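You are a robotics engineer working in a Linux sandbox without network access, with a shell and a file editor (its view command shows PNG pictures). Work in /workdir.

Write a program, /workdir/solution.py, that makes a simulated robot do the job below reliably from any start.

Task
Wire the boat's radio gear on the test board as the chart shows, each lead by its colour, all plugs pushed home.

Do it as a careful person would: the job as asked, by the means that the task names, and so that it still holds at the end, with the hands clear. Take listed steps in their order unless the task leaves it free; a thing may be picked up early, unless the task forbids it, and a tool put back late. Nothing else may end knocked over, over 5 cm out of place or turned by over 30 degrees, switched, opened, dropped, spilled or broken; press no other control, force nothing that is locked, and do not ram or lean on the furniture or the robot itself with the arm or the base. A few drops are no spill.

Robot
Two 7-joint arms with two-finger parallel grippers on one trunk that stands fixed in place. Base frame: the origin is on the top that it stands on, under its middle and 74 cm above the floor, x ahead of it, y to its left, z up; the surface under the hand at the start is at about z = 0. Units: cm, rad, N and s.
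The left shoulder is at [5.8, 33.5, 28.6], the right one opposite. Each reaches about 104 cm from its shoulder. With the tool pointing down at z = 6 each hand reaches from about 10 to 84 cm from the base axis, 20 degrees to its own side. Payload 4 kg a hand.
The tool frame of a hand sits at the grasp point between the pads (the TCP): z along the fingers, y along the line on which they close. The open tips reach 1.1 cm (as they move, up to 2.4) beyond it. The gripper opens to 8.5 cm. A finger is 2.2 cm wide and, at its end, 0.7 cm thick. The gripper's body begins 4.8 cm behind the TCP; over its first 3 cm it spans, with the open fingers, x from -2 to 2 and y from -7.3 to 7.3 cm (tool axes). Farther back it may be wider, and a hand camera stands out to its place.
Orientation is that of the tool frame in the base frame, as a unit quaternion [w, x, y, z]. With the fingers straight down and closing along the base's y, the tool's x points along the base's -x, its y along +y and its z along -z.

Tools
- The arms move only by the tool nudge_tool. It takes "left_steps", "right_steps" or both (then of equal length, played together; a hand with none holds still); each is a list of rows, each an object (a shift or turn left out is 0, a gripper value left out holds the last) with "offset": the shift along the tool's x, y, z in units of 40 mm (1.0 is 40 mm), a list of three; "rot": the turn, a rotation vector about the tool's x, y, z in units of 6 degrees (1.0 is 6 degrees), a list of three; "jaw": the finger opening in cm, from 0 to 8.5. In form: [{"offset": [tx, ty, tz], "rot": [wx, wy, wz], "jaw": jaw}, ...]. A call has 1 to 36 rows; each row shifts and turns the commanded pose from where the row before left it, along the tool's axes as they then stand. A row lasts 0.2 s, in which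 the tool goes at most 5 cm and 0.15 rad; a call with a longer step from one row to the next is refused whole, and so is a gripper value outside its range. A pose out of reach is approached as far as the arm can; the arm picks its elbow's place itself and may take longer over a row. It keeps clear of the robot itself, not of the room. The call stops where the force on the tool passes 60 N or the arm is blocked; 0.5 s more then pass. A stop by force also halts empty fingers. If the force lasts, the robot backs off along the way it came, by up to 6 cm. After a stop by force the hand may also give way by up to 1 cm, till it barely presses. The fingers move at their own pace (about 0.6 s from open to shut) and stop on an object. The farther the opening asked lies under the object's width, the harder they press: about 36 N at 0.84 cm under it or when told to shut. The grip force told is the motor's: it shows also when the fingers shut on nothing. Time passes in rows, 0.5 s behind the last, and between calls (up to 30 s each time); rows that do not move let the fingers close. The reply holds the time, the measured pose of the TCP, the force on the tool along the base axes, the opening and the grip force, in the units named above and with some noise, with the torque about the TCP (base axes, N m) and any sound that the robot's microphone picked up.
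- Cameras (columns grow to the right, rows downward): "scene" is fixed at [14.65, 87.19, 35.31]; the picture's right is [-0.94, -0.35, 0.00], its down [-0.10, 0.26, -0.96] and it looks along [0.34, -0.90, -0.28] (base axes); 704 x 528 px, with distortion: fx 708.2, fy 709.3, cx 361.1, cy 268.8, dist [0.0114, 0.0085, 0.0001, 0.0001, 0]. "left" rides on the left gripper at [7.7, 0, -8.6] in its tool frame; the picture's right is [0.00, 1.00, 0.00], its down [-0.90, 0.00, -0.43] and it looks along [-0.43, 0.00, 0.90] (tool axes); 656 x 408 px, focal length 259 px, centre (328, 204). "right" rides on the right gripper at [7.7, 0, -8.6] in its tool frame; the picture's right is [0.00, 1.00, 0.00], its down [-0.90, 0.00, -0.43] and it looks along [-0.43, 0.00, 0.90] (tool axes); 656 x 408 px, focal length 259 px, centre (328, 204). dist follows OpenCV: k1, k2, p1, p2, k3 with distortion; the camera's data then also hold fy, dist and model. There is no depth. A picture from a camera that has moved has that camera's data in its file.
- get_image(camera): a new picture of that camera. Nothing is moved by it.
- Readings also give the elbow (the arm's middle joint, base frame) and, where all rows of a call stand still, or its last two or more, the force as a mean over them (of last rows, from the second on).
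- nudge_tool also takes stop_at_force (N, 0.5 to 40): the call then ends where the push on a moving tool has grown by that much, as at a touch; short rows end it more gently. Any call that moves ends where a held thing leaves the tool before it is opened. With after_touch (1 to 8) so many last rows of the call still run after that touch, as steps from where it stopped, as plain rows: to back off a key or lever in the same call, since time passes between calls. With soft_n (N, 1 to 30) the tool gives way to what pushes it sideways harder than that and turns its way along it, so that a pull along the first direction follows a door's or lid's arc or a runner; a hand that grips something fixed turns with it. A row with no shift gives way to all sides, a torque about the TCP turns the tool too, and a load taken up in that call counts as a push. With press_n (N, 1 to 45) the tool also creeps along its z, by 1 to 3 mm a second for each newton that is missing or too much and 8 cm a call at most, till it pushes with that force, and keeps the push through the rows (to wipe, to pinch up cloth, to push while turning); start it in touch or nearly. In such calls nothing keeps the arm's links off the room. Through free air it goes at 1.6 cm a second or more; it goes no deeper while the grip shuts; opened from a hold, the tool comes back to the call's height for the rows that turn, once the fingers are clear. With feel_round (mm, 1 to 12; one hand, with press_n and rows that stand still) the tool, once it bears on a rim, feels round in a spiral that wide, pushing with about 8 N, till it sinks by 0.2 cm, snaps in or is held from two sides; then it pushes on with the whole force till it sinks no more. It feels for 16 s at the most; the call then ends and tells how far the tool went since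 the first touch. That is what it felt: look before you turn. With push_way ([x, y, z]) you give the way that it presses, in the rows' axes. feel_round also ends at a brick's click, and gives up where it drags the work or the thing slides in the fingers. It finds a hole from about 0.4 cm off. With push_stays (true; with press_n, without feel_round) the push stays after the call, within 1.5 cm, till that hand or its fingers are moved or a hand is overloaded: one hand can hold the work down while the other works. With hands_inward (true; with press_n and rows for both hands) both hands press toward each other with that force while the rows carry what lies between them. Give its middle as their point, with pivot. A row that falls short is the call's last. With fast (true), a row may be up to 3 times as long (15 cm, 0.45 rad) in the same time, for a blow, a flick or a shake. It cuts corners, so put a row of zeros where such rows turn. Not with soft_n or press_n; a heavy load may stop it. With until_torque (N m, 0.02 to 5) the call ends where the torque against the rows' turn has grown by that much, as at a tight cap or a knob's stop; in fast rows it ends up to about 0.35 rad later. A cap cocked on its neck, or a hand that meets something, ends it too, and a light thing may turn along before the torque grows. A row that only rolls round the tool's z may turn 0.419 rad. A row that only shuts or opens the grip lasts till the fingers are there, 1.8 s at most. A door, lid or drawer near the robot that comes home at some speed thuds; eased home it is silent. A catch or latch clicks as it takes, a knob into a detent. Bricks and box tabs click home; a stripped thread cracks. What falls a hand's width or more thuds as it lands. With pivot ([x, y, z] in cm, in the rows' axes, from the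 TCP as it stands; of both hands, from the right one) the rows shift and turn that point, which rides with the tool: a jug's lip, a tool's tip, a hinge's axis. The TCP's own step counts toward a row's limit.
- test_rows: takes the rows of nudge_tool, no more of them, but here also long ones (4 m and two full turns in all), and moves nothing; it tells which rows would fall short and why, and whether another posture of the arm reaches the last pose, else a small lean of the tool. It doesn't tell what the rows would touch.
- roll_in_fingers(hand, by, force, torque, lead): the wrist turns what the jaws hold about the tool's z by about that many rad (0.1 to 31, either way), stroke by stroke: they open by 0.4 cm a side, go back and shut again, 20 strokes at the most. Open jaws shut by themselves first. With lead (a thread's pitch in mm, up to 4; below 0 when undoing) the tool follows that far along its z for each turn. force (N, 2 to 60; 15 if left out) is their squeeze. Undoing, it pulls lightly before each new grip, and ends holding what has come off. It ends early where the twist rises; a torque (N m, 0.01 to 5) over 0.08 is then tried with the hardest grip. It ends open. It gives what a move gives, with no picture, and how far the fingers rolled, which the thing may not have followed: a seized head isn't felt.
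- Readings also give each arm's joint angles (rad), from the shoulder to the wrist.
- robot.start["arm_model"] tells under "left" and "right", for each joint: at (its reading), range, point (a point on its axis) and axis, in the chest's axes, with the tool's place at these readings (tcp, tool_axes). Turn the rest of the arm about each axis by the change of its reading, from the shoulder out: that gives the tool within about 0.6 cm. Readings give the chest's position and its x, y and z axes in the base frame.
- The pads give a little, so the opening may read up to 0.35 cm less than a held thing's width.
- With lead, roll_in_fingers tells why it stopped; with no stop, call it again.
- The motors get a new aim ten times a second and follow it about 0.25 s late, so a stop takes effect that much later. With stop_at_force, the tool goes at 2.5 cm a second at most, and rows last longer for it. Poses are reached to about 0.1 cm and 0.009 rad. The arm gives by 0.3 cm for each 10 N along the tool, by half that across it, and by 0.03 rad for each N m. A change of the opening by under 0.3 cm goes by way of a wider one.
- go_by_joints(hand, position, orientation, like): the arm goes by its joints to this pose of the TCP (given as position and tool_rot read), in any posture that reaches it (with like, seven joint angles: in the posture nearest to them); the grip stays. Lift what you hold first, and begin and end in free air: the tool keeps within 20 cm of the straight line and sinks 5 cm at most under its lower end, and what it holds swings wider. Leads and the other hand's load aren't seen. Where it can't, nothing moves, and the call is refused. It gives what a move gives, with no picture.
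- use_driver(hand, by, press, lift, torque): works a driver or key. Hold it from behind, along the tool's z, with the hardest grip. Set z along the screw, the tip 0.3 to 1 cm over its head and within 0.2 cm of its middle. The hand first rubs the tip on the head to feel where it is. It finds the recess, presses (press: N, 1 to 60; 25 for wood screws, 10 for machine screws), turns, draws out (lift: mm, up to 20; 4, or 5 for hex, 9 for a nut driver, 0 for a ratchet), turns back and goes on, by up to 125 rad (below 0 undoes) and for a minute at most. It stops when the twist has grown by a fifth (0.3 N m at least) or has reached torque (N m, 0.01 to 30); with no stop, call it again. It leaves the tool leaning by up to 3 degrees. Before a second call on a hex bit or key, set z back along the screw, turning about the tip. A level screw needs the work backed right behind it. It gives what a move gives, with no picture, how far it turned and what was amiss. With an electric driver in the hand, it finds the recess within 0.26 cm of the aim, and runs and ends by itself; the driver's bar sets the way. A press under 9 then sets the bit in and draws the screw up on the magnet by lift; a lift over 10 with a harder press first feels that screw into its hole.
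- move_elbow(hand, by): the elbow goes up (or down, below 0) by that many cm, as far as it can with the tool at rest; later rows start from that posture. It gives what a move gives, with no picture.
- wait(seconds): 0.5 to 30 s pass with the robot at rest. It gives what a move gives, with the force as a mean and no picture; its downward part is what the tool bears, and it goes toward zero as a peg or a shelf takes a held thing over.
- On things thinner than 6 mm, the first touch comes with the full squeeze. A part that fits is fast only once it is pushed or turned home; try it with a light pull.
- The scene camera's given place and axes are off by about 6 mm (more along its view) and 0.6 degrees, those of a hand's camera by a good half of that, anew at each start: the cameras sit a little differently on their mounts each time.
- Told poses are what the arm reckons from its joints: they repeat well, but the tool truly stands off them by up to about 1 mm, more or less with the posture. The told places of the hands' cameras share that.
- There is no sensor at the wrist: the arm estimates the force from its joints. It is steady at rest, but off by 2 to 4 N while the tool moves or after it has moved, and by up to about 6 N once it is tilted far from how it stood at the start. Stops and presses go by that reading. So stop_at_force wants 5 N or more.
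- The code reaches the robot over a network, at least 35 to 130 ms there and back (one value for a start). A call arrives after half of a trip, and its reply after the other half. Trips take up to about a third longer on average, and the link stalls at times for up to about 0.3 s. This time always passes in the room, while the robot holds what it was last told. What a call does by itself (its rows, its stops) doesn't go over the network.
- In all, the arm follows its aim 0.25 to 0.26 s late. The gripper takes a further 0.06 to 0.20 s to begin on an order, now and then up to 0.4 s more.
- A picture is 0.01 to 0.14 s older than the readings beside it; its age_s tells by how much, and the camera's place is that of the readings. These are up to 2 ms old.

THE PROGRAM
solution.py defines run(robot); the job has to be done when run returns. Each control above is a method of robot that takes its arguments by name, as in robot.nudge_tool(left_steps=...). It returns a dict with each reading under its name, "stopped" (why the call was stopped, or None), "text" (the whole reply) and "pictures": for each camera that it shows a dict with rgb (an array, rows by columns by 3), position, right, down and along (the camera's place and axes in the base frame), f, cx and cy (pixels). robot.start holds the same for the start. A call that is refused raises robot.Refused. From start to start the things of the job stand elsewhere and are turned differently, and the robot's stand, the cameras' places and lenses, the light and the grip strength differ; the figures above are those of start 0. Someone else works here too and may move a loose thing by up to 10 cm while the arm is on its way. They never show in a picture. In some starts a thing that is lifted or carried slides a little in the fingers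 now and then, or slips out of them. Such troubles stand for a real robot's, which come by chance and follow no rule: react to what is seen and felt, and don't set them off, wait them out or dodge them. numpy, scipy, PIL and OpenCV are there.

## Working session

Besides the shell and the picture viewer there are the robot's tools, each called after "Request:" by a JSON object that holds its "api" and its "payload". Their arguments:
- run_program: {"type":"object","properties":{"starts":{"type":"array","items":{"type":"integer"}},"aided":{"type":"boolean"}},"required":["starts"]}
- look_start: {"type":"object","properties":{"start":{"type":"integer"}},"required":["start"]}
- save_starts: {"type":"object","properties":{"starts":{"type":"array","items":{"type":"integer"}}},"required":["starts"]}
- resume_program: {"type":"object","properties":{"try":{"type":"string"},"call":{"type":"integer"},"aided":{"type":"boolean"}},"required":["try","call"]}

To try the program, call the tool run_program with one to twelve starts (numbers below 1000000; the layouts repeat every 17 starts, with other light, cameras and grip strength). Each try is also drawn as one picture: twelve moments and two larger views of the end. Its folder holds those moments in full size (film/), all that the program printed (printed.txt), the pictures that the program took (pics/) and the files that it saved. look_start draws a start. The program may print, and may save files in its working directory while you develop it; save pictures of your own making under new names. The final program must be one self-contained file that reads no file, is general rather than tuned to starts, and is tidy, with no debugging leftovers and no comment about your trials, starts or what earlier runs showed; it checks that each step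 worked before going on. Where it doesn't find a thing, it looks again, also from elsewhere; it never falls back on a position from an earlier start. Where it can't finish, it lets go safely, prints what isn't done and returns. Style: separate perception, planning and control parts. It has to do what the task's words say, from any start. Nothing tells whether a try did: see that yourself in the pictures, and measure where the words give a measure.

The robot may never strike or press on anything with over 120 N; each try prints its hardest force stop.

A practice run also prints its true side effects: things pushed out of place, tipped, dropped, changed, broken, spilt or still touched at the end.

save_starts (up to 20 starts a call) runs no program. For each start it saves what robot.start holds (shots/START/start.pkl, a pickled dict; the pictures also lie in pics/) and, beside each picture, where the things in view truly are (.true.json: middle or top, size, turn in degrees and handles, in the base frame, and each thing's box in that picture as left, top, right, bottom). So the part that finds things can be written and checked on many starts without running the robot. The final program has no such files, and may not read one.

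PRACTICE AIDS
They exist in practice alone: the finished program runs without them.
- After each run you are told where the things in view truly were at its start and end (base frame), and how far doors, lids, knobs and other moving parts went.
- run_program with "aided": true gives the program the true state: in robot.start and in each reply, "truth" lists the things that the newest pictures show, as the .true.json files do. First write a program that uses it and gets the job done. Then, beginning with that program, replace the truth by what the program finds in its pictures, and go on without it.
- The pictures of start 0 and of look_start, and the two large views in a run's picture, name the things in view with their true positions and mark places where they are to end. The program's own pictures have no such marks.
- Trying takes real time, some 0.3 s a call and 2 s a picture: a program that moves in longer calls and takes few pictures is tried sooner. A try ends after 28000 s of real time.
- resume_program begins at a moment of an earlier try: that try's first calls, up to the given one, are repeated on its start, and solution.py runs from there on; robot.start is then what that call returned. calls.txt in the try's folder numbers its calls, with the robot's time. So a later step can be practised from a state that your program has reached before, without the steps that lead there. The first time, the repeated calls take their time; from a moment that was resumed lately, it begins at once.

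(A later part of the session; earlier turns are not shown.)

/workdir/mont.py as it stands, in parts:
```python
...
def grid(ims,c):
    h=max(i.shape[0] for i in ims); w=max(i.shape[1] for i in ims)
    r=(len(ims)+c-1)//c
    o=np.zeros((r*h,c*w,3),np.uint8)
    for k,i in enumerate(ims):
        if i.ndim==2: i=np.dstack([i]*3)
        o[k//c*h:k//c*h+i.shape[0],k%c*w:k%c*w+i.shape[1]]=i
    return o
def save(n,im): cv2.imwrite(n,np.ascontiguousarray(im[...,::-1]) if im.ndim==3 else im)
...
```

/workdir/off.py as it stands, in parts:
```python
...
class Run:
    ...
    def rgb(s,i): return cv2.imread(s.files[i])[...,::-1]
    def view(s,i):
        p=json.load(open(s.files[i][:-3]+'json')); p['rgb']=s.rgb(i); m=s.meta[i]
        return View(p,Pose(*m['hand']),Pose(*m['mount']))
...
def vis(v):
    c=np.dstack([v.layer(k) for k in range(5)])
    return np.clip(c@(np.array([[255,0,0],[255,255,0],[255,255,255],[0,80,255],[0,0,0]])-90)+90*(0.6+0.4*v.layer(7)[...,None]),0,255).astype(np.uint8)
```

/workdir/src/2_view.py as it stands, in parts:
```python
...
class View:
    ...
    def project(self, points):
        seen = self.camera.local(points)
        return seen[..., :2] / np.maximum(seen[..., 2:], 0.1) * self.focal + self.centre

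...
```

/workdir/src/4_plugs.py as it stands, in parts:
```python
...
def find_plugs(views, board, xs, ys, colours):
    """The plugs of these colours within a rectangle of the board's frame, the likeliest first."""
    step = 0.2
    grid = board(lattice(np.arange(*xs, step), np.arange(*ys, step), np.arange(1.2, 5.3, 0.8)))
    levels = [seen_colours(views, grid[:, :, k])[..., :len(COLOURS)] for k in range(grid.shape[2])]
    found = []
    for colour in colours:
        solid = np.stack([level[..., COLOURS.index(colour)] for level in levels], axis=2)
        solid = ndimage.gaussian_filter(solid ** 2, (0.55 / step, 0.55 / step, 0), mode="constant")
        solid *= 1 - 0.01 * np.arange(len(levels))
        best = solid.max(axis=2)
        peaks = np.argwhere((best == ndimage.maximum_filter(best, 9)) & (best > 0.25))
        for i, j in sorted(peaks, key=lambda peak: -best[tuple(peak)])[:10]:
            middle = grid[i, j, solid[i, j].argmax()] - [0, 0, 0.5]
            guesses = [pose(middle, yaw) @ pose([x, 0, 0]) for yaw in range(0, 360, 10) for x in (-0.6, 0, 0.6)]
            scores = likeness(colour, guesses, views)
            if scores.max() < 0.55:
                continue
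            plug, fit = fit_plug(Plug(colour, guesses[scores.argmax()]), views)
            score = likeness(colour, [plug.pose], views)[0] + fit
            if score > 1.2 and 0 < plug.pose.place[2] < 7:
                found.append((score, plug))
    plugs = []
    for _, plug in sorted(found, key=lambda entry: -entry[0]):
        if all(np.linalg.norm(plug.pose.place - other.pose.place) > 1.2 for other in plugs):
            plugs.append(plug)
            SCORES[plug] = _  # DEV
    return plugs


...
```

```bash
cd /workdir && cat dev.py build.py off.py mont.py
```

```text
# ---------------- development wrapper
import pickle, time, traceback
_LOG = open("log.txt", "w"); _CALLS = open("moves.txt", "w"); _VIEWS = []; _STATE = {"truth": None, "n": 0, "t": 0}; SCORES = {}
def _fmt(a):
    if isinstance(a, Pose): return "<%.2f %.2f %.2f|%.1f %.1f %.1f>" % (*a.place, *a.angles)
    if isinstance(a, np.ndarray): return "[" + " ".join("%.2f" % v for v in a.ravel()) + "]"
    if isinstance(a, (float, np.floating)): return "%.2f" % a
    return str(a)
def note(*a): print("c%d v%d t%d" % (_STATE["n"], len(_VIEWS) - 1, _STATE["t"]), *map(_fmt, a), file=_LOG, flush=True)
def _true(colour, p):
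    T = [t for t in _STATE["truth"] or [] if t["name"] == colour + " plug"]
    if not T: return None
    c = p([0.2 if colour in ("white", "blue") else 0, 0, 0])
    t = min(T, key=lambda t: np.linalg.norm(c - t["centre"]))
    return c - t["centre"], wrapped(t["yaw"] + 90), 90 - t["tilt"]
def note_plugs(tag, plugs):
    for p in plugs: note("  ", tag, p.colour, p.pose, SCORES.get(p), "err", *(_true(p.colour, p.pose) or ()))
def note_held(tag, arm, colour, held):
    _VIEWS[-1].update(tag=tag, colour=colour, held=(held.place, held.axes))
    note("  ", tag, held, arm.reading("grip_width"), "world", arm.hand @ held, "err", *(_true(colour, arm.hand @ held) or ()))
def record_view(arm):
    _VIEWS.append(dict(cam=arm.name, hand=(arm.hand.place, arm.hand.axes), mount=(arm.mount.place, arm.mount.axes), truth=_STATE["truth"], call=_STATE["n"], width=arm.reading("grip_width"), board=arm.board and (arm.board.place, arm.board.axes)))
class _Spy:
    def __init__(s, r): s.r = r; s.start = r.start; s.Refused = r.Refused
    def __getattr__(s, name):
        def call(**k):
            _STATE["n"] += 1
            L = getattr(s.r, name)(**k)
            _STATE["truth"] = L.get("truth"); _STATE["t"] = L.get("time", _STATE["t"])
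            h = k.get("hand") or ("left" if "left_steps" in k else "right")
            if h + "_position" in L:
                w, x, y, z = L[h + "_tool_rot"]
                p = Pose(np.array(L[h + "_position"]), Rotation.from_quat([x, y, z, w]).as_matrix() @ HAND_TO_TOOL)
                extra = [l for l in L["text"].split("\n") if not l.startswith(("left_", "right_", "time", "chest", "stops so far")) and "allow a turn" not in l]
                print(_STATE["n"], L["time"], name[:5], h[0], _fmt(p), "F", L[h + "_wrist_force"], L[h + "_grip_width"], L[h + "_grasp_force"], "J", _fmt(np.array(L[h + "_joint angles"])), *extra, file=_CALLS, flush=True)
                odd = [l for l in extra if "since the first touch" not in l and l != "heard: snap" and "it sank" not in l]
                if odd: note("EVENT", h, *[l[:130] for l in odd])
            return L
        return call
_run = run
def run(robot):
    t = time.time()
    try: _run(_Spy(robot))
    except Exception: note("CRASH", traceback.format_exc()); print("CRASH")
    note("END real", time.time() - t, "cpu", time.process_time())
    pickle.dump(_VIEWS, open("dev.pkl", "wb"))
import glob,sys
s=''.join(open(f).read() for f in sorted(glob.glob('/workdir/src/*.py')))
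if 'final' in sys.argv: s=''.join(l for l in s.splitlines(True) if not l.rstrip().endswith('# DEV'))
else: s+=open('/workdir/dev.py').read()
open('/workdir/solution.py','w').write(s); compile(s,'s','exec'); print(len(s.splitlines()),'lines')
"""offline access to the program's parts and to recorded runs"""
import glob,json,pickle
from mont import grid,save,load
_s=''.join(open(f).read() for f in sorted(glob.glob('/workdir/src/*.py')))+open('/workdir/dev.py').read().replace('open("log.txt", "w")','__import__("sys").stdout').replace('open("moves.txt", "w")','None')
exec(compile(_s,'solution.py','exec'))
np.set_printoptions(precision=2,suppress=True,linewidth=160)
class Run:
    def __init__(s,name):
        s.dir='/workdir/runs/'+name; s.meta=pickle.load(open(s.dir+'/dev.pkl','rb'))
        s.files=[f for f in sorted(glob.glob(s.dir+'/pics/*.png'),key=lambda f:int(f.split('/')[-1].split('_')[0])) if '/000_' not in f]
        assert len(s.files)==len(s.meta),(len(s.files),len(s.meta))
    def rgb(s,i): return cv2.imread(s.files[i])[...,::-1]
    def view(s,i):
        p=json.load(open(s.files[i][:-3]+'json')); p['rgb']=s.rgb(i); m=s.meta[i]
        return View(p,Pose(*m['hand']),Pose(*m['mount']))
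    def board(s,i=-1): return Pose(*s.meta[i]['board'])
def vis(v):
    c=np.dstack([v.layer(k) for k in range(5)])
    return np.clip(c@(np.array([[255,0,0],[255,255,0],[255,255,255],[0,80,255],[0,0,0]])-90)+90*(0.6+0.4*v.layer(7)[...,None]),0,255).astype(np.uint8)
import pickle,numpy as np,cv2,sys
def load(i): return pickle.load(open(f'shots/{i}/start.pkl','rb'))
def grid(ims,c):
    h=max(i.shape[0] for i in ims); w=max(i.shape[1] for i in ims)
    r=(len(ims)+c-1)//c
    o=np.zeros((r*h,c*w,3),np.uint8)
    for k,i in enumerate(ims):
        if i.ndim==2: i=np.dstack([i]*3)
        o[k//c*h:k//c*h+i.shape[0],k%c*w:k%c*w+i.shape[1]]=i
    return o
def save(n,im): cv2.imwrite(n,np.ascontiguousarray(im[...,::-1]) if im.ndim==3 else im)
if __name__=='__main__':
    for g in range(3):
        save(f'v/sc{g}.png',grid([load(i)['pictures']['scene']['rgb'] for i in range(g*6,g*6+6)],3))
```

```bash
cd /workdir && sed -i 's/if score > 1.2 and/if score > 1.65 and/' src/4_plugs.py && python3 build.py
```

```text
1026 lines
```

Request:
{"api": "run_program", "payload": {"starts": [0,1,2], "aided": true}}

```text
start 0: the program ran to its end; ended at 496 s after 316 calls; force stops 0; side effects: none; picture: runs/007_start0/film.png
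truly, at the start (base frame, cm): red lead middle [29.0, 14.0, 0.3]; red plug middle [38.2, 19.2, 0.7], turned -86.0 degrees; red plug middle [38.9, 10.2, 0.7], turned -86.0 degrees; yellow lead middle [25.7, 31.0, 0.3]; yellow plug middle [35.9, 33.9, 0.7], turned -99.0 degrees; yellow plug middle [34.4, 25.0, 0.7], turned -99.0 degrees; white lead middle [22.5, -4.8, 0.4]; white plug middle [31.5, 3.1, 0.7], turned -78.0 degrees; white plug middle [33.2, -8.4, 0.7], turned -75.0 degrees; blue lead middle [23.6, -12.7, 0.4]; blue plug middle [34.1, -14.6, 0.7], turned -123.0 degrees; blue plug middle [29.6, -21.6, 0.7], turned -123.0 degrees; wiring chart middle [63.7, 17.3, 13.3], turned -91.0 degrees
truly, at the end (base frame, cm): red lead middle [33.7, 21.0, 1.7]; red plug middle [43.1, 25.0, 3.1], turned -90.0 degrees; red plug middle [43.1, 17.0, 3.1], turned -90.0 degrees; yellow lead middle [36.3, 5.3, 2.3]; yellow plug middle [43.1, 13.5, 3.1], turned -88.0 degrees; yellow plug middle [43.1, 2.0, 3.1], turned -175.0 degrees; white lead middle [34.2, 0.1, 1.4]; white plug middle [43.4, 10.0, 3.0], turned -90.0 degrees; white plug middle [43.4, -9.0, 3.0], turned -90.0 degrees; blue lead middle [34.6, -13.0, 1.5]; blue plug middle [42.4, -14.4, 0.7], turned -143.0 degrees; blue plug middle [43.4, -19.8, 3.0], turned -90.0 degrees; lantern glazing middle [38.0, -42.5, 2.0], turned -90.0 degrees; wide tower ring middle [28.0, -42.0, 1.6], turned -90.0 degrees; chimney pot middle [46.0, -45.5, 0.9], turned -90.0 degrees; wiring chart middle [63.7, 17.3, 13.3], turned -91.0 degrees
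Not done: the blue lead is not home in RECEIVER CH1.

start 1: the program ran to its end; ended at 1236 s after 676 calls; force stops 0; side effects: none; picture: runs/007_start1/film.png
truly, at the start (base frame, cm): red lead middle [28.2, 14.7, 0.3]; red plug middle [38.6, 16.8, 0.7], turned -104.0 degrees; red plug middle [36.4, 8.0, 0.7], turned -104.0 degrees; yellow lead middle [27.6, 26.8, 0.3]; yellow plug middle [36.4, 32.6, 0.7], turned -82.0 degrees; yellow plug middle [37.7, 23.7, 0.7], turned -82.0 degrees; white lead middle [26.9, -2.7, 0.3]; white plug middle [36.9, 3.3, 0.7], turned -90.0 degrees; white plug middle [36.9, -8.7, 0.7], turned -90.0 degrees; blue lead middle [23.0, -20.9, 0.3]; blue plug middle [32.7, -16.0, 0.7], turned -88.0 degrees; blue plug middle [33.1, -25.0, 0.7], turned -88.0 degrees; wiring chart middle [64.0, 0.0, 13.3], turned -91.0 degrees
truly, at the end (base frame, cm): red lead middle [36.6, 22.4, 5.1]; red plug middle [35.9, 28.7, 1.0], turned -101.0 degrees; red plug middle [43.0, 17.1, 3.0], turned -92.0 degrees; yellow lead middle [36.0, 5.8, 2.4]; yellow plug middle [43.1, 13.4, 3.1], turned -88.0 degrees; yellow plug middle [43.1, 2.0, 3.1], turned 157.0 degrees; white lead middle [34.2, 0.4, 1.3]; white plug middle [43.4, 10.0, 3.0], turned -90.0 degrees; white plug middle [43.4, -9.0, 3.0], turned -90.0 degrees; blue lead middle [27.4, -11.0, 0.4]; blue plug middle [37.0, -2.7, 0.8], turned -63.0 degrees; blue plug middle [36.6, -16.8, 0.7], turned -91.0 degrees; lantern glazing middle [38.0, -42.5, 2.0], turned -90.0 degrees; wide tower ring middle [28.0, -42.0, 1.6], turned -90.0 degrees; narrowest tower ring middle [38.5, -52.0, 1.6], turned -90.0 degrees; chimney pot middle [46.0, -45.5, 0.9], turned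 -90.0 degrees
Not done: the red lead is not home in BATTERY OUT.
Not done: the blue lead is not home in RECEIVER CH1.
Not done: the blue lead is not home in SERVO IN.

start 2: the program ran to its end; ended at 686 s after 386 calls; force stops 0; side effects: none; picture: runs/007_start2/film.png
truly, at the start (base frame, cm): red lead middle [28.2, 12.6, 0.3]; red plug middle [38.0, 16.7, 0.7], turned -92.0 degrees; red plug middle [37.6, 7.7, 0.7], turned -92.0 degrees; yellow lead middle [23.4, 22.8, 0.4]; yellow plug middle [34.0, 22.6, 0.7], turned -116.0 degrees; yellow plug middle [30.0, 14.6, 0.7], turned -117.0 degrees; white lead middle [21.3, -3.7, 0.3]; white plug middle [33.0, -4.2, 0.7], turned -123.0 degrees; white plug middle [26.4, -14.3, 0.7], turned -123.0 degrees; blue lead middle [24.5, -25.8, 0.3]; blue plug middle [35.1, -23.5, 0.7], turned -103.0 degrees; blue plug middle [33.1, -32.3, 0.7], turned -103.0 degrees; wiring chart middle [64.2, -6.2, 13.3], turned -90.0 degrees; lantern glazing middle [38.0, -52.5, 2.0], turned -90.0 degrees; chimney pot middle [46.0, -55.5, 0.9], turned -90.0 degrees
truly, at the end (base frame, cm): red lead middle [33.7, 10.9, 1.5]; red plug middle [43.2, 15.0, 3.0], turned -90.0 degrees; red plug middle [43.2, 7.0, 3.0], turned -90.0 degrees; yellow lead middle [36.9, -5.7, 2.4]; yellow plug middle [43.2, 3.5, 3.0], turned -89.0 degrees; yellow plug middle [43.2, -8.0, 3.0], turned -90.0 degrees; white lead middle [34.2, -9.6, 1.5]; white plug middle [43.4, 0.0, 3.0], turned -90.0 degrees; white plug middle [43.4, -19.0, 3.0], turned -90.0 degrees; blue lead middle [34.0, -22.7, 1.6]; blue plug middle [43.4, -15.7, 3.0], turned -90.0 degrees; blue plug middle [43.4, -29.8, 3.0], turned -90.0 degrees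; wiring chart middle [64.2, -6.2, 13.3], turned -90.0 degrees; lantern glazing middle [38.0, -52.5, 2.0], turned -90.0 degrees; wide tower ring middle [28.0, -52.0, 1.6], turned -90.0 degrees; chimney pot middle [46.0, -55.5, 0.9], turned -90.0 degrees
```

```bash
cd /workdir && grep -v "survey" runs/007_start0/log.txt | cut -c1-210
```

```text
c5 v0 t6 rough <44.53 1.64 0.00|0.0 -0.0 0.0>
c18 v6 t22 calibrate 32 32 6 0.18 [0.26 -0.05 -0.10] [-0.34 0.11 -0.07] <44.34 1.93 -0.04|-0.1 0.0 -0.1>
c31 v12 t43 calibrate 33 33 6 0.15 [-0.16 -0.20 -0.63] [0.05 -0.09 -0.18] <44.41 1.99 -0.04|0.0 0.0 0.0>
c35 v14 t49 order cost 0.12
c35 v14 t49 STEP red <38.75 10.09 0.76|4.7 -2.8 1.3> ('CONTROLLER', 'BATT') left False 0
c40 v16 t56    close red <38.73 10.12 0.65|3.8 1.4 2.0> 2.74 err [-0.17 -0.08 -0.05] 4.00 0
c42 v17 t58 likeness [1.80]
c42 v17 t58    fine red <38.74 10.12 0.66|3.8 1.8 3.1> 0.92 err [-0.16 -0.08 -0.04] 4.00 0
c42 v17 t58 approach [(np.float64(0.0), 0.55, 0.0, 0.0, 0.0, 0.0), (np.float64(0.3), 0.2, 0.0, 0.0, 0.0, 0.0), (np.float64(0.0), 0.55, 0.0, 0.0, 0.0, 0.0)]
c46 v18 t65    shut <0.18 -0.00 -1.82|0.0 1.7 0.0> 1.41 world <38.74 10.12 0.66|3.8 1.8 -0.1> err [-0.16 -0.08 -0.04] 4.00 0
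c49 v19 t69    front <0.18 -0.00 -1.82|0.0 1.7 0.0> 1.41 world <41.01 16.94 2.94|0.0 0.3 -0.1> err [-0.09 -0.06 -0.06] 0.00 2
c51 v19 t74 INSERT True 0.04 <-0.04 0.05 0.17|-0.1 -2.5 0.5>
c52 v20 t74    in <0.18 -0.00 -1.82|0.0 1.7 0.0> 1.41 world <43.02 16.98 3.11|-0.1 -2.5 0.5> err [-0.08 -0.02 0.01] 0.00 4
c58 v22 t83 order cost 0.12
c58 v22 t83 STEP white <31.16 2.94 0.65|12.0 1.2 0.1> ('CONTROLLER', 'SIGNAL') right False 0
c63 v24 t90    close white <31.18 2.99 0.67|12.4 0.4 1.7> 2.80 err [-0.13 -0.07 -0.03] 12.00 0
c65 v25 t92 likeness [1.80]
c65 v25 t92    fine white <31.18 3.00 0.67|12.5 1.2 1.9> 0.94 err [-0.12 -0.06 -0.02] 12.00 0
c65 v25 t92 approach [(np.float64(0.0), 0.55, 0.0, 0.0, 0.0, 0.0), (np.float64(0.3), 0.2, 0.0, 0.0, 0.0, 0.0), (np.float64(0.0), 0.55, 0.0, 0.0, 0.0, 0.0)]
c69 v26 t98    shut <0.20 -0.00 -1.88|0.0 0.7 0.0> 1.41 world <31.17 3.04 0.67|12.6 1.2 -0.1> err [-0.13 -0.02 -0.02] 13.00 0
c72 v27 t102    front <0.20 -0.00 -1.88|0.0 0.7 0.0> 1.41 world <40.53 10.03 3.13|-0.1 0.3 0.1> err [-0.17 0.03 -0.07] 0.00 1
c74 v27 t108 INSERT True 0.05 <-0.05 0.00 0.09|0.4 -2.1 -0.8>
c75 v28 t108    in <0.20 -0.00 -1.88|0.0 0.7 0.0> 1.41 world <43.06 9.99 3.05|0.4 -2.1 -0.8> err [-0.14 -0.00 -0.05] 0.00 3
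c81 v30 t117 order cost 0.09
c81 v30 t117 STEP white <34.87 -10.70 0.78|-30.5 1.1 -4.2> ('RECEIVER', 'CH2') left False 0
c86 v32 t125    close white <34.81 -10.64 0.51|-29.2 -6.1 12.6> 2.77 err [-0.21 -0.04 -0.22] -30.00 2
c88 v33 t127 likeness [1.80]
c88 v33 t127    fine white <34.85 -10.65 0.54|-29.6 -2.5 10.7> 0.94 err [-0.17 -0.05 -0.17] -30.00 2
c88 v33 t127 approach [(np.float64(0.0), 0.55, 0.0, 0.0, 0.0, 0.0), (np.float64(0.3), 0.2, 0.0, 0.0, 0.0, 0.0), (np.float64(0.0), 0.55, 0.0, 0.0, 0.0, 0.0)]
c92 v34 t133    shut <0.27 -0.00 -1.97|0.0 -0.3 0.0> 1.41 world <34.86 -10.64 0.54|-29.7 -2.5 0.1> err [-0.27 0.06 -0.17] -29.00 2
c95 v35 t137    front <0.27 -0.00 -1.97|0.0 -0.3 0.0> 1.41 world <40.52 -9.08 2.97|-0.1 0.2 0.0> err [-0.28 -0.08 -0.23] 0.00 -1
c97 v35 t143 INSERT True 0.18 <-0.18 0.05 -0.13|-0.2 -2.3 1.1>
c98 v36 t143    in <0.27 -0.00 -1.97|0.0 -0.3 0.0> 1.41 world <42.85 -9.02 2.85|-0.2 -2.3 1.0> err [-0.35 -0.02 -0.16] 0.00 1
c104 v38 t152 order cost 0.06
c104 v38 t152 STEP yellow <35.74 33.80 0.78|-9.8 1.3 4.4> ('CONTROLLER', 'MOTOR') left False 0
c109 v40 t160    close yellow <35.73 33.80 0.71|-9.7 1.8 -1.8> 2.73 err [-0.17 -0.10 0.01] -9.00 0
c111 v41 t162 likeness [1.80]
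c111 v41 t162    fine yellow <35.73 33.80 0.71|-9.9 1.9 -1.7> 0.90 err [-0.17 -0.10 0.01] -9.00 0
c111 v41 t162 approach [(np.float64(0.0), 0.55, 0.0, 0.0, 0.0, 0.0), (np.float64(0.3), 0.2, 0.0, 0.0, 0.0, 0.0), (np.float64(0.0), 0.55, 0.0, 0.0, 0.0, 0.0)]
c115 v42 t167    shut <0.37 -0.00 -1.85|0.0 2.2 0.0> 1.41 world <35.74 33.84 0.71|-9.6 1.9 -0.0> err [-0.16 0.04 0.01] -10.00 0
c118 v43 t173    front <0.37 -0.00 -1.85|0.0 2.2 0.0> 1.41 world <40.92 13.45 2.98|0.1 -0.1 0.0> err [-0.18 -0.05 -0.02] 0.00 2
c120 v43 t177 INSERT True 0.09 <-0.09 0.06 0.24|-0.1 -2.5 0.2>
c121 v44 t177    in <0.37 -0.00 -1.85|0.0 2.2 0.0> 1.41 world <42.96 13.50 3.18|-0.1 -2.5 0.1> err [-0.14 0.00 0.08] 0.00 4
c127 v46 t186 order cost 0.14
c127 v46 t186 STEP yellow <34.95 23.16 0.83|27.5 -3.6 -4.2> ('MOTOR', 'IN') right False 0
c132 v48 t193    close yellow <34.96 23.22 0.73|27.5 2.5 3.3> 2.76 err [-0.14 -0.08 0.03] 179.00 0
c134 v49 t195 likeness [1.80]
c134 v49 t195    fine yellow <34.96 23.23 0.73|27.9 2.3 4.7> 0.93 err [-0.14 -0.07 0.03] 179.00 0
c134 v49 t195 approach [(np.float64(0.0), 0.55, 0.0, 0.0, 0.0, 0.0), (np.float64(0.3), 0.2, 0.0, 0.0, 0.0, 0.0), (np.float64(0.0), 0.55, 0.0, 0.0, 0.0, 0.0)]
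c138 v50 t201    shut <0.23 -0.00 -1.76|0.0 2.3 0.0> 1.41 world <34.96 23.23 0.73|27.7 2.3 -0.2> err [-0.04 -0.07 0.03] -110.00 0
c141 v51 t207    front <0.23 -0.00 -1.76|0.0 2.3 0.0> 1.41 world <40.91 2.02 3.02|-0.2 -0.1 -0.2> err [-0.09 0.02 0.02] -90.00 2
c143 v51 t211 INSERT True 0.07 <-0.07 0.03 0.20|0.1 -1.9 -0.7>
c144 v52 t211    in <0.23 -0.00 -1.76|0.0 2.3 0.0> 1.41 world <43.04 2.02 3.15|0.1 -1.9 -0.7> err [-0.06 0.02 0.05] -83.00 4
c150 v54 t219 order cost 0.00
c150 v54 t219 STEP red <39.63 20.44 0.69|-10.4 -4.4 -1.8> ('BATTERY', 'OUT') left False 0
c155 v56 t227    close red <39.59 20.44 0.64|-13.1 -1.5 1.6> 2.74 err [-0.21 -0.06 -0.06] -13.00 0
c157 v57 t229 likeness [1.80]
c157 v57 t229    fine red <39.60 20.46 0.65|-12.9 -0.8 3.1> 0.90 err [-0.20 -0.04 -0.05] -13.00 0
c157 v57 t229 approach [(np.float64(0.58), 0.55, -1.5, 0.0, 1.0, 42.0), (np.float64(0.58), 0.55, 0.0, 2.0, 0.0, 42.0), (np.float64(2.18), 0.55, 0.0, 0.0, 42.0, 42.0)]
c161 v58 t236    shut <0.20 0.00 -1.84|0.0 -0.8 0.0> 1.41 world <39.59 20.41 0.65|-13.0 -0.8 -0.4> err [-0.11 0.01 -0.05] -12.00 0
c164 v59 t239    front <0.20 0.00 -1.84|0.0 -0.8 0.0> 1.41 world <40.96 24.89 2.98|-0.0 -0.1 -0.5> err [-0.14 -0.01 -0.02] 0.00 -1
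c166 v59 t245 INSERT True 0.08 <-0.08 0.04 0.08|-0.4 -2.9 0.1>
c167 v60 t245    in <0.20 0.00 -1.84|0.0 -0.8 0.0> 1.41 world <42.99 24.98 3.01|-0.5 -2.9 -0.0> err [-0.11 -0.02 -0.09] 0.00 2
c173 v62 t254 order cost 0.00
c173 v62 t254 STEP blue <28.77 -20.16 1.16|-71.5 -12.6 -2.4> ('SERVO', 'IN') left False 0
c178 v64 t262    close blue <28.67 -20.31 0.88|-68.4 11.1 -7.4> 2.57 err [-0.16 -0.09 0.22] -67.00 0
c180 v65 t266 likeness [1.66]
c180 v65 t266    fine blue <28.67 -20.29 0.82|-68.1 8.5 -7.2> 0.83 err [-0.15 -0.08 0.15] -67.00 0
c180 v65 t266 approach [(np.float64(0.0), 0.55, 0.0, 0.0, 0.0, 0.0), (np.float64(0.3), 0.2, 0.0, 0.0, 0.0, 0.0), (np.float64(0.0), 0.55, 0.0, 0.0, 0.0, 0.0)]
c184 v66 t272    shut <0.40 -0.00 -1.88|0.0 -0.0 0.0> 1.41 world <28.69 -20.29 0.82|-68.3 8.5 0.1> err [-0.03 0.03 0.15] -68.00 0
c187 v67 t277    front <0.40 -0.00 -1.88|0.0 -0.0 0.0> 1.41 world <40.38 -19.83 2.95|-0.1 0.3 -0.3> err [-0.12 -0.03 0.15] 0.00 8
c189 v67 t288 INSERT False 0.51 <-0.51 0.01 0.57|0.0 -2.7 4.4>
c190 v68 t288    in <0.40 -0.00 -1.88|0.0 -0.0 0.0> 1.41 world <42.51 -19.85 3.56|-0.0 -2.7 4.4> err [-0.09 -0.05 0.15] 0.00 11
c199 v70 t304 order cost 0.00
c199 v70 t304 STEP blue <37.67 -19.05 0.87|-30.0 -0.3 1.2> ('SERVO', 'IN') right False 0
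c204 v72 t312    close blue <37.77 -19.07 0.91|-28.8 12.2 -6.0> 2.67 err [-0.06 -0.07 0.25] -28.00 0
c206 v73 t315 likeness [1.70]
c206 v73 t315    fine blue <37.76 -19.07 0.81|-29.3 10.2 -4.9> 0.89 err [-0.07 -0.06 0.15] -28.00 0
c206 v73 t315 approach [(np.float64(0.5), 0.55, -1.5, 0.0, 0.0, 23.0), (np.float64(0.57), 0.55, 0.0, -2.0, 0.0, 37.0), (np.float64(1.2), 0.55, 0.0, 0.0, 23.0, 23.0)]
c210 v74 t321    shut <0.23 -0.00 -1.84|0.0 0.2 0.0> 1.41 world <37.76 -19.07 0.81|-29.1 10.2 -0.1> err [-0.07 0.04 0.15] -29.00 0
c213 v75 t325    front <0.23 -0.00 -1.84|0.0 0.2 0.0> 1.41 world <40.54 -19.87 2.94|0.0 0.1 0.0> err [-0.06 0.03 0.14] 0.00 10
c215 v75 t344 INSERT False 1.27 <-1.27 -0.12 -0.35|0.1 -0.9 -0.0>
c216 v76 t344    in <0.23 -0.00 -1.84|0.0 0.2 0.0> 1.41 world <41.85 -19.93 2.60|0.1 -0.9 0.0> err [-0.05 -0.03 0.20] 0.00 11
c219 v76 t350 EVENT right stopped in row 10 (right hand): the force on the tool changed by as much as was asked; the commanded pose now lies on the row's li
c221 v76 t353 EVENT right heard: thud
c225 v78 t359 order cost 0.00
c225 v78 t359 STEP blue <39.94 -17.52 0.82|-15.2 -0.1 -1.7> ('SERVO', 'IN') right False 0
c230 v80 t367    close blue <39.98 -17.51 0.77|-14.2 1.7 -2.4> 2.65 err [-0.13 -0.06 0.08] -13.00 0
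c230 v80 t367    close blue <41.79 -14.36 0.71|-48.9 1.1 5.8> 2.65 err [-0.08 -0.01 0.01] -49.00 0
c232 v81 t369 likeness [1.79]
c232 v81 t369    fine blue <39.98 -17.50 0.79|-14.1 1.7 -6.4> 0.89 err [-0.13 -0.05 0.10] -13.00 0
c232 v81 t369 approach [(np.float64(0.53), 0.55, 0.0, -2.0, 0.0, 13.0), (np.float64(0.53), 0.55, 0.0, -1.0, 2.0, 13.0), (np.float64(0.68), 0.55, 0.0, 0.0, 13.0, 13.0)]
c236 v82 t376    shut <0.29 0.00 -1.77|0.0 1.6 0.0> 1.41 world <39.97 -17.55 0.79|-14.0 1.7 -0.3> err [-0.14 0.00 0.10] -14.00 0
c239 v83 t379    front <0.29 0.00 -1.77|0.0 1.6 0.0> 1.41 world <40.50 -19.93 3.02|0.0 -0.1 -0.3> err [-0.10 -0.03 0.12] 0.00 2
c241 v83 t385 INSERT True 0.05 <-0.05 0.02 0.29|0.3 -2.0 -0.5>
c242 v84 t385    in <0.29 0.00 -1.77|0.0 1.6 0.0> 1.41 world <43.07 -19.79 3.24|0.3 -2.0 -0.4> err [-0.13 0.01 0.13] 0.00 4
c248 v86 t393 order cost 0.00
c248 v86 t393 STEP blue <42.13 -14.22 1.08|-53.6 -7.3 -4.1> ('RECEIVER', 'CH1') right False 0
c253 v88 t400    close blue <42.21 -14.24 0.72|-53.3 1.1 4.5> 2.77 err [-0.07 0.00 0.03] -53.00 0
c255 v89 t403 likeness [1.80]
c255 v89 t403    fine blue <42.22 -14.24 0.71|-53.2 1.0 4.8> 0.95 err [-0.06 0.00 0.02] -53.00 0
c255 v89 t403 approach []
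c256 v89 t405 SETBACK there is no room for the fingers
c260 v91 t410 order cost 1.00
c260 v91 t410 STEP blue <42.11 -14.20 1.07|-53.9 -3.3 -5.0> ('RECEIVER', 'CH1') right False 0
c265 v93 t418    close blue <42.20 -14.25 0.77|-53.3 1.9 2.4> 2.77 err [-0.08 -0.01 0.07] -53.00 0
c267 v94 t421 likeness [1.80]
c267 v94 t421    fine blue <42.22 -14.24 0.71|-53.1 1.3 4.1> 0.94 err [-0.06 0.00 0.01] -53.00 0
c267 v94 t421 approach []
c268 v94 t422 SETBACK there is no room for the fingers
c272 v96 t428 order cost 2.00
c272 v96 t428 STEP blue <42.10 -14.23 1.12|-52.3 -9.2 -0.6> ('RECEIVER', 'CH1') right False 0
c277 v98 t436    close blue <42.22 -14.24 0.69|-53.4 1.5 2.8> 2.77 err [-0.06 -0.00 -0.01] -53.00 0
c279 v99 t439 likeness [1.80]
c279 v99 t439    fine blue <42.21 -14.24 0.71|-53.5 1.7 1.2> 0.95 err [-0.07 -0.00 0.02] -53.00 0
c279 v99 t439 approach []
c280 v99 t441 SETBACK there is no room for the fingers
c284 v101 t447 order cost 3.00
c284 v101 t447 STEP blue <42.12 -14.24 1.07|-53.6 -6.0 -3.1> ('RECEIVER', 'CH1') right False 0
c289 v103 t455    close blue <42.21 -14.25 0.70|-53.4 2.0 2.9> 2.77 err [-0.07 -0.01 0.01] -53.00 0
c291 v104 t458 likeness [1.80]
c291 v104 t458    fine blue <42.23 -14.25 0.66|-53.2 1.5 4.6> 0.95 err [-0.05 -0.01 -0.04] -53.00 0
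c291 v104 t458 approach []
c292 v104 t460 SETBACK there is no room for the fingers
c296 v106 t466 order cost 4.00
c296 v106 t466 STEP blue <42.15 -14.22 1.03|-53.8 -3.6 -4.4> ('RECEIVER', 'CH1') right False 0
c301 v108 t473    close blue <42.22 -14.22 0.73|-53.2 1.6 3.0> 2.77 err [-0.06 0.02 0.04] -53.00 0
c303 v109 t476 likeness [1.80]
c303 v109 t476    fine blue <42.22 -14.23 0.74|-53.2 1.4 4.4> 0.95 err [-0.06 0.01 0.04] -53.00 0
c303 v109 t476 approach []
c304 v109 t477 SETBACK there is no room for the fingers
c308 v111 t484 order cost 5.00
c308 v111 t484 STEP blue <42.11 -14.23 1.08|-52.4 -9.4 -1.1> ('RECEIVER', 'CH1') right False 0
c313 v113 t491    close blue <42.24 -14.23 0.66|-53.5 1.7 4.2> 2.77 err [-0.04 0.01 -0.03] -53.00 0
c315 v114 t494 likeness [1.80]
c315 v114 t494    fine blue <42.23 -14.23 0.69|-53.4 1.1 4.3> 0.96 err [-0.05 0.01 -0.00] -53.00 0
c315 v114 t494 approach []
c316 v114 t496 SETBACK there is no room for the fingers
c316 v114 t496 END real 754.39 cpu 16.90
```

View /workdir/runs/007_start0/film.png

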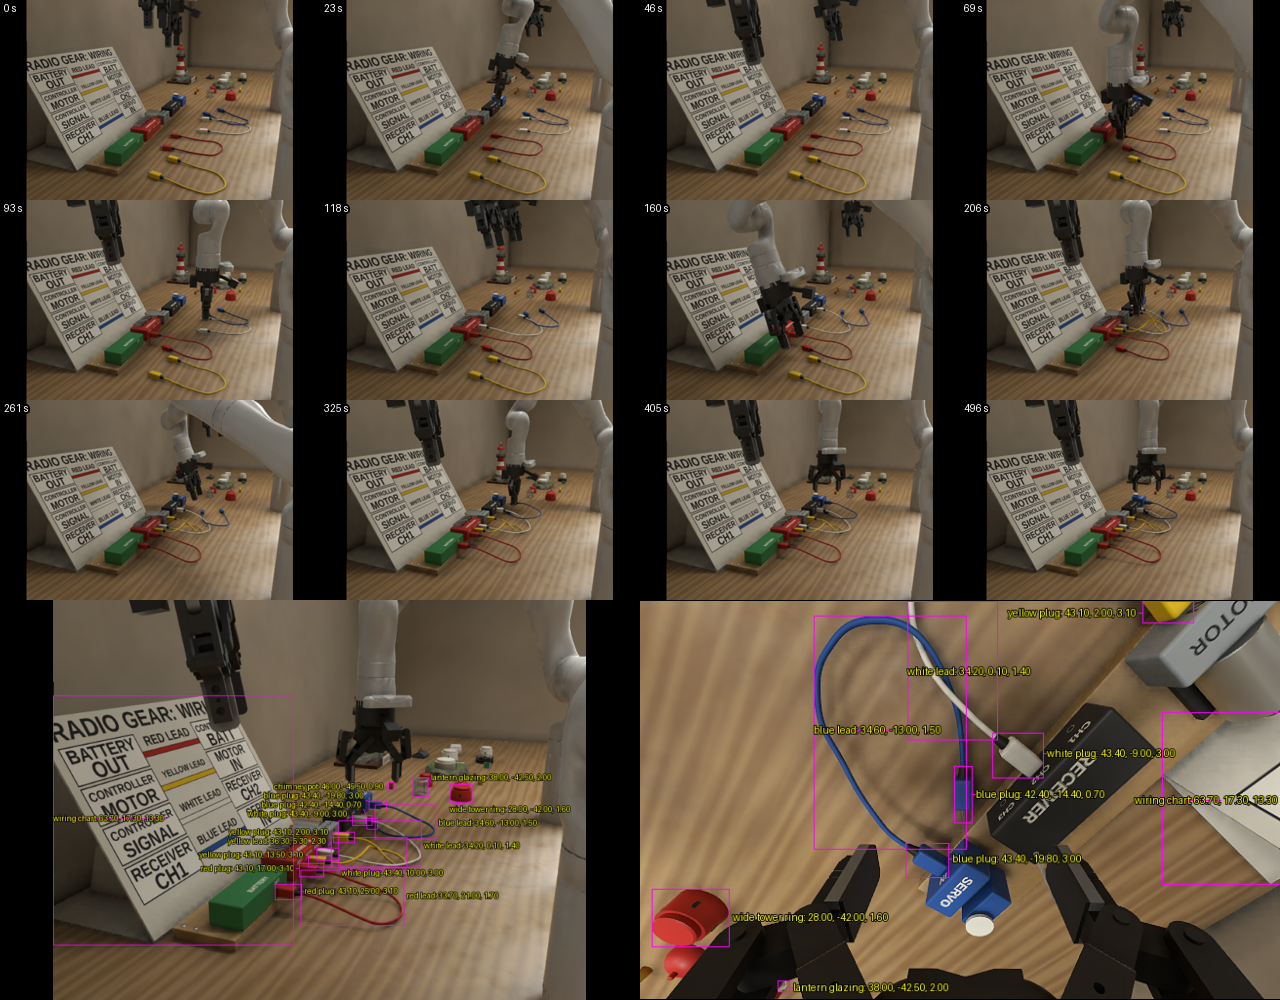

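```bash
cd /workdir && cat > sm.sh <<'E'
#!/bin/bash
# compact log
grep -E "STEP|fine|INSERT|SETBACK|EVENT|CRASH|END|POSTURE|front|Error" runs/$1/log.txt | sed -E "s/np.float64//g; s/CONTROLLER/C/; s/RECEIVER/R/; s/[()',]//g; s/ +/ /g; s/front <[^>]*>/front/; s/world <[^>]*>//; s/(INSERT [A-Za-z]+ [-0-9.]+).*/\1/" | cut -c1-150
E
chmod +x sm.sh; ./sm.sh 007_start1 | head -70
```

```text
c35 v14 t48 STEP red <36.30 8.09 0.64|-14.4 -1.8 1.6> C BATT left False 0
c42 v17 t57 fine red <36.32 8.16 0.70|-13.4 -0.2 3.1> 0.90 err [-0.08 0.16 -0.00] -14.00 0
c49 v19 t67 front 1.41  err [-0.11 0.02 -0.00] 0.00 0
c51 v19 t72 INSERT True 0.04
c58 v22 t80 STEP white <36.60 3.29 0.55|0.2 -1.2 4.1> C SIGNAL right False 0
c65 v25 t89 fine white <36.64 3.33 0.63|0.2 2.5 3.8> 0.95 err [-0.06 0.03 -0.06] 0.00 0
c72 v27 t98 front 1.41  err [-0.12 -0.04 0.00] 0.00 2
c74 v27 t109 INSERT False 0.35
c84 v30 t124 STEP white <36.31 10.04 0.56|2.4 0.7 5.1> C SIGNAL right False 0
c91 v33 t133 fine white <36.34 10.05 0.66|2.4 1.6 4.5> 0.93 err [-0.06 0.06 -0.03] 2.00 0
c98 v35 t142 front 1.41  err [-0.12 -0.00 -0.02] 0.00 2
c100 v35 t147 INSERT True 0.06
c107 v38 t156 STEP white <36.92 -8.26 0.60|-30.8 6.0 -1.5> R CH2 right False 0
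c114 v41 t165 fine white <36.93 -8.14 0.62|-29.2 -0.9 5.7> 0.89 err [-0.09 0.06 -0.08] -30.00 0
c121 v43 t175 front 1.41  err [-0.09 0.03 -0.08] 0.00 0
c123 v43 t181 INSERT True 0.02
c130 v46 t189 STEP yellow <36.27 32.68 0.57|9.0 -1.1 3.9> C MOTOR left False 0
c137 v49 t199 fine yellow <36.29 32.66 0.74|7.8 2.8 -1.0> 0.93 err [-0.11 0.06 0.04] 8.00 0
c144 v51 t209 front 1.41  err [-0.08 0.04 -0.01] 0.00 3
c146 v51 t214 INSERT True 0.03
c153 v54 t223 STEP yellow <37.80 22.32 0.65|4.0 -0.3 0.1> MOTOR IN left False 0
c160 v57 t234 fine yellow <37.78 22.32 0.74|3.6 2.0 -1.1> 0.92 err [-0.12 0.02 0.04] 154.00 0
c167 v59 t245 front 1.41  err [-0.08 0.05 0.01] -100.00 2
c169 v59 t250 INSERT True 0.04
c176 v62 t259 STEP red <38.71 17.14 0.57|-29.4 -8.6 -4.0> BATTERY OUT left False 0
c183 v65 t269 fine red <38.68 17.20 0.68|-32.7 -1.3 2.7> 0.78 err [-0.12 0.10 -0.02] -33.00 0
c190 v67 t281 front 1.41  err [-1.46 0.03 -0.68] 1.00 -31
c192 v67 t299 INSERT False 1.50
c196 v68 t304 EVENT left stopped in row 10 left hand: the force on the tool changed by as much as was asked; the commanded pose now lies on the rows l
c202 v70 t314 STEP red <35.94 28.30 1.60|68.9 11.1 -10.4> BATTERY OUT left False 0
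c208 v72 t323 SETBACK the plug is no longer where it was seen
c212 v74 t328 STEP blue <32.37 -16.06 0.84|3.6 5.6 1.4> R CH1 left False 0
c219 v77 t338 fine blue <32.37 -15.97 0.87|2.0 11.9 -7.7> 0.83 err [-0.13 0.03 0.21] 2.00 0
c226 v79 t348 front 1.41  err [-0.09 -0.03 0.28] 0.00 12
c228 v79 t367 INSERT False 1.31
c232 v80 t373 EVENT left stopped in row 10 left hand: the force on the tool changed by as much as was asked; the commanded pose now lies on the rows l
c238 v82 t382 STEP blue <36.44 -2.59 0.88|5.3 3.9 5.5> R CH1 left False 0
c245 v85 t392 fine blue <36.45 -2.52 0.90|4.9 8.2 -3.8> 0.83 err [-0.15 0.09 0.13] 5.00 3
c252 v87 t401 front 1.41  err [-0.12 0.01 0.16] 0.00 11
c254 v87 t412 INSERT False 0.61
c258 v88 t418 EVENT left stopped in row 10 left hand: the force on the tool changed by as much as was asked; the commanded pose now lies on the rows l
c264 v90 t428 STEP blue <36.29 -13.25 0.72|-7.1 -2.9 -4.1> R CH1 left False 0
c271 v93 t439 fine blue <36.31 -13.14 0.84|-6.0 12.2 -7.7> 0.86 err [-0.09 0.04 0.18] -6.00 0
c278 v95 t449 front 1.41  err [-0.11 -0.03 0.22] 0.00 12
c280 v95 t467 INSERT False 1.33
c284 v96 t473 EVENT left stopped in row 9 left hand: the force on the tool changed by as much as was asked; the commanded pose now lies on the rows li
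c290 v98 t483 STEP blue <37.97 -4.07 0.84|3.0 -4.1 3.8> R CH1 left False 0
c297 v101 t492 fine blue <37.99 -4.01 0.92|2.2 1.6 -9.0> 0.85 err [-0.11 0.10 0.12] 3.00 4
c304 v103 t501 front 1.41  err [-0.13 0.05 0.14] 0.00 5
c306 v103 t513 INSERT False 0.63
c316 v106 t529 STEP blue <36.49 -13.20 0.76|-6.5 -1.3 -3.8> R CH1 left False 0
c323 v109 t540 fine blue <36.47 -13.09 0.82|-6.3 12.1 -8.5> 0.85 err [-0.14 0.09 0.16] -6.00 0
c330 v111 t550 front 1.41  err [-0.12 0.02 0.19] 0.00 12
c332 v111 t568 INSERT False 1.33
c336 v112 t574 EVENT left stopped in row 10 left hand: the force on the tool changed by as much as was asked; the commanded pose now lies on the rows 
c342 v114 t584 STEP blue <37.90 -4.13 0.88|2.7 -4.4 3.6> R CH1 left False 0
c349 v117 t594 fine blue <37.90 -4.07 0.95|1.9 1.6 -8.6> 0.82 err [-0.10 0.03 0.15] 2.00 4
c356 v119 t602 front 1.41  err [-0.14 -0.02 0.24] 0.00 5
c358 v119 t614 INSERT False 0.51
c368 v122 t631 STEP blue <36.41 -13.24 0.83|-6.5 -2.6 -4.2> R CH1 left False 0
c375 v125 t642 fine blue <36.43 -13.12 0.87|-6.3 12.0 -7.8> 0.80 err [-0.08 0.16 0.21] -6.00 0
c382 v127 t652 front 1.41  err [-0.14 -0.01 0.18] 0.00 12
c384 v127 t670 INSERT False 1.32
c388 v128 t676 EVENT left stopped in row 10 left hand: the force on the tool changed by as much as was asked; the commanded pose now lies on the rows 
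c394 v130 t686 STEP blue <37.97 -4.11 0.84|3.4 -3.8 3.4> R CH1 left False 0
c401 v133 t696 fine blue <37.98 -4.06 0.93|2.2 2.1 -8.6> 0.82 err [-0.12 0.05 0.14] 3.00 4
c408 v135 t704 front 1.41  err [-0.08 0.03 0.15] 0.00 6
c410 v135 t717 INSERT False 0.60
c414 v136 t724 EVENT left stopped in row 10 left hand: the force on the tool changed by as much as was asked; the commanded pose now lies on the rows 
c420 v138 t734 STEP blue <36.52 -13.22 0.76|-5.9 -1.8 -3.3> R CH1 left False 0
```

```bash
cd /workdir && cat > t.py <<'E'
from off import *
r=Run('007_start0')
ims=[]
for i,m in enumerate(r.meta):
    if m.get('tag')=='front':
        im=r.rgb(i)[130:330,248:408][::-1,::-1]
        ims.append(cv2.resize(im,None,fx=2,fy=2,interpolation=cv2.INTER_CUBIC))
save('v/a.png',grid(ims,5))
E
python3 t.py
```

```text
(no output)
```

View /workdir/v/a.png

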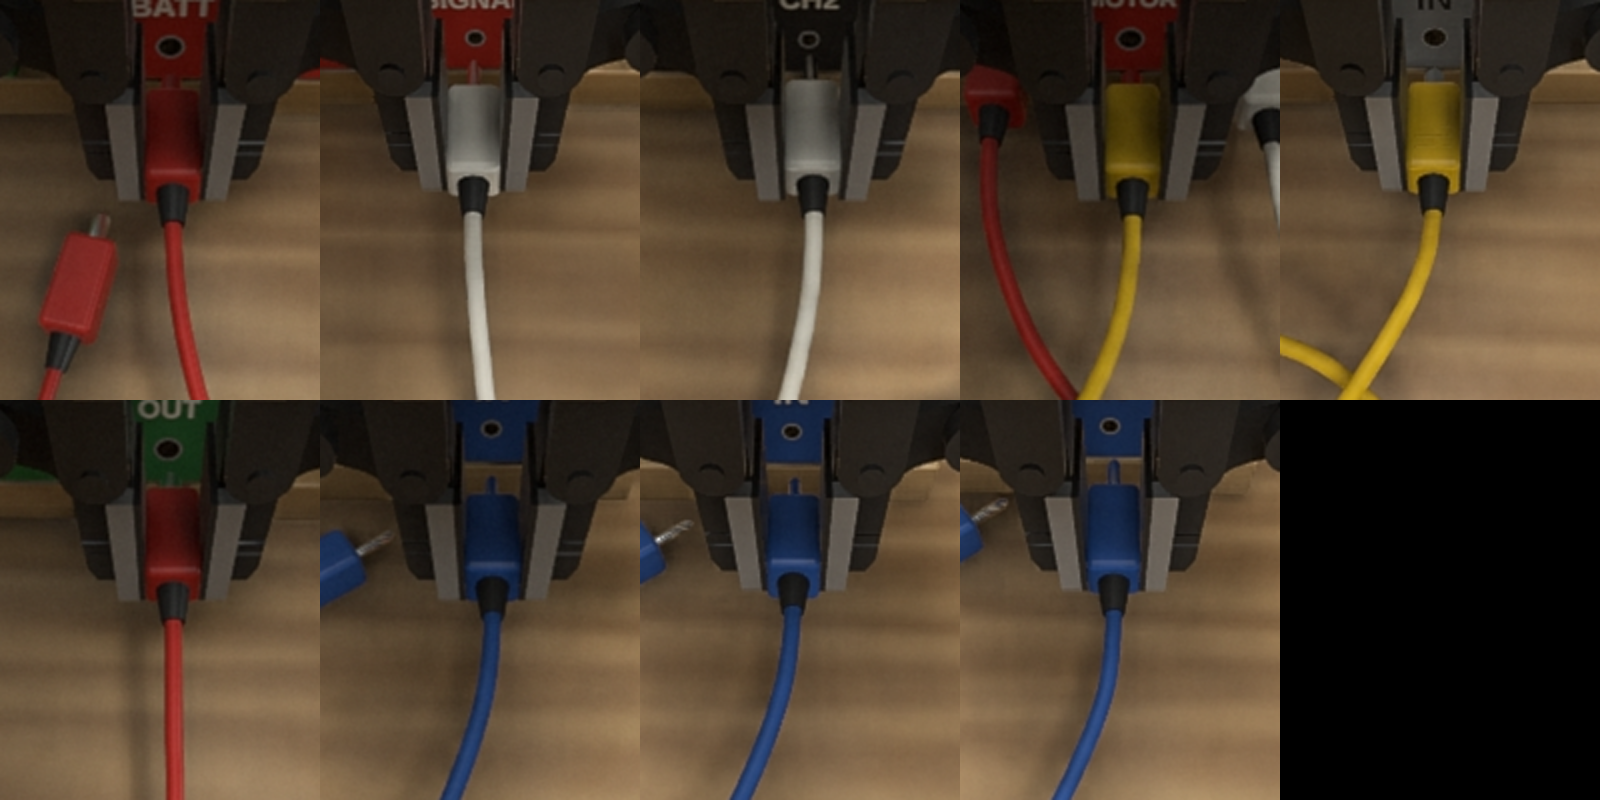

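```bash
cd /workdir && grep -h END runs/007*/log.txt; cat > t.py <<'E'
from off import *
def crop(v,p,s=4,w=36):
    c=v.project(p).astype(int)
    a=[v.rgb.astype(np.uint8),vis(v)]
    return [cv2.resize(np.pad(x,((w,w),(w,w),(0,0)))[c[1]:c[1]+2*w,c[0]:c[0]+2*w][::-1,::-1],None,fx=s,fy=s,interpolation=cv2.INTER_NEAREST) for x in a]
A=[];B=[]
for name,idx,p in (('007_start1',(75,76,77),(32.4,-16,0.7)),('007_start0',(63,64),(28.7,-20.3,.7))):
    r=Run(name)
    for i in idx:
        a,b=crop(r.view(i),np.array(p)); A.append(a);B.append(b)
r=Run('007_start1')
C=[cv2.resize(r.rgb(i)[60:348,184:472][::-1,::-1],(288,288)) for i in (65,66,67,68,72)]
save('v/a.png',grid(A+B+C,5))
E
python3 t.py
```

```text
c316 v114 t496 END real 754.39 cpu 16.90
c676 v216 t1235 END real 2233.29 cpu 33.46
c386 v130 t686 END real 1104.16 cpu 18.86
```

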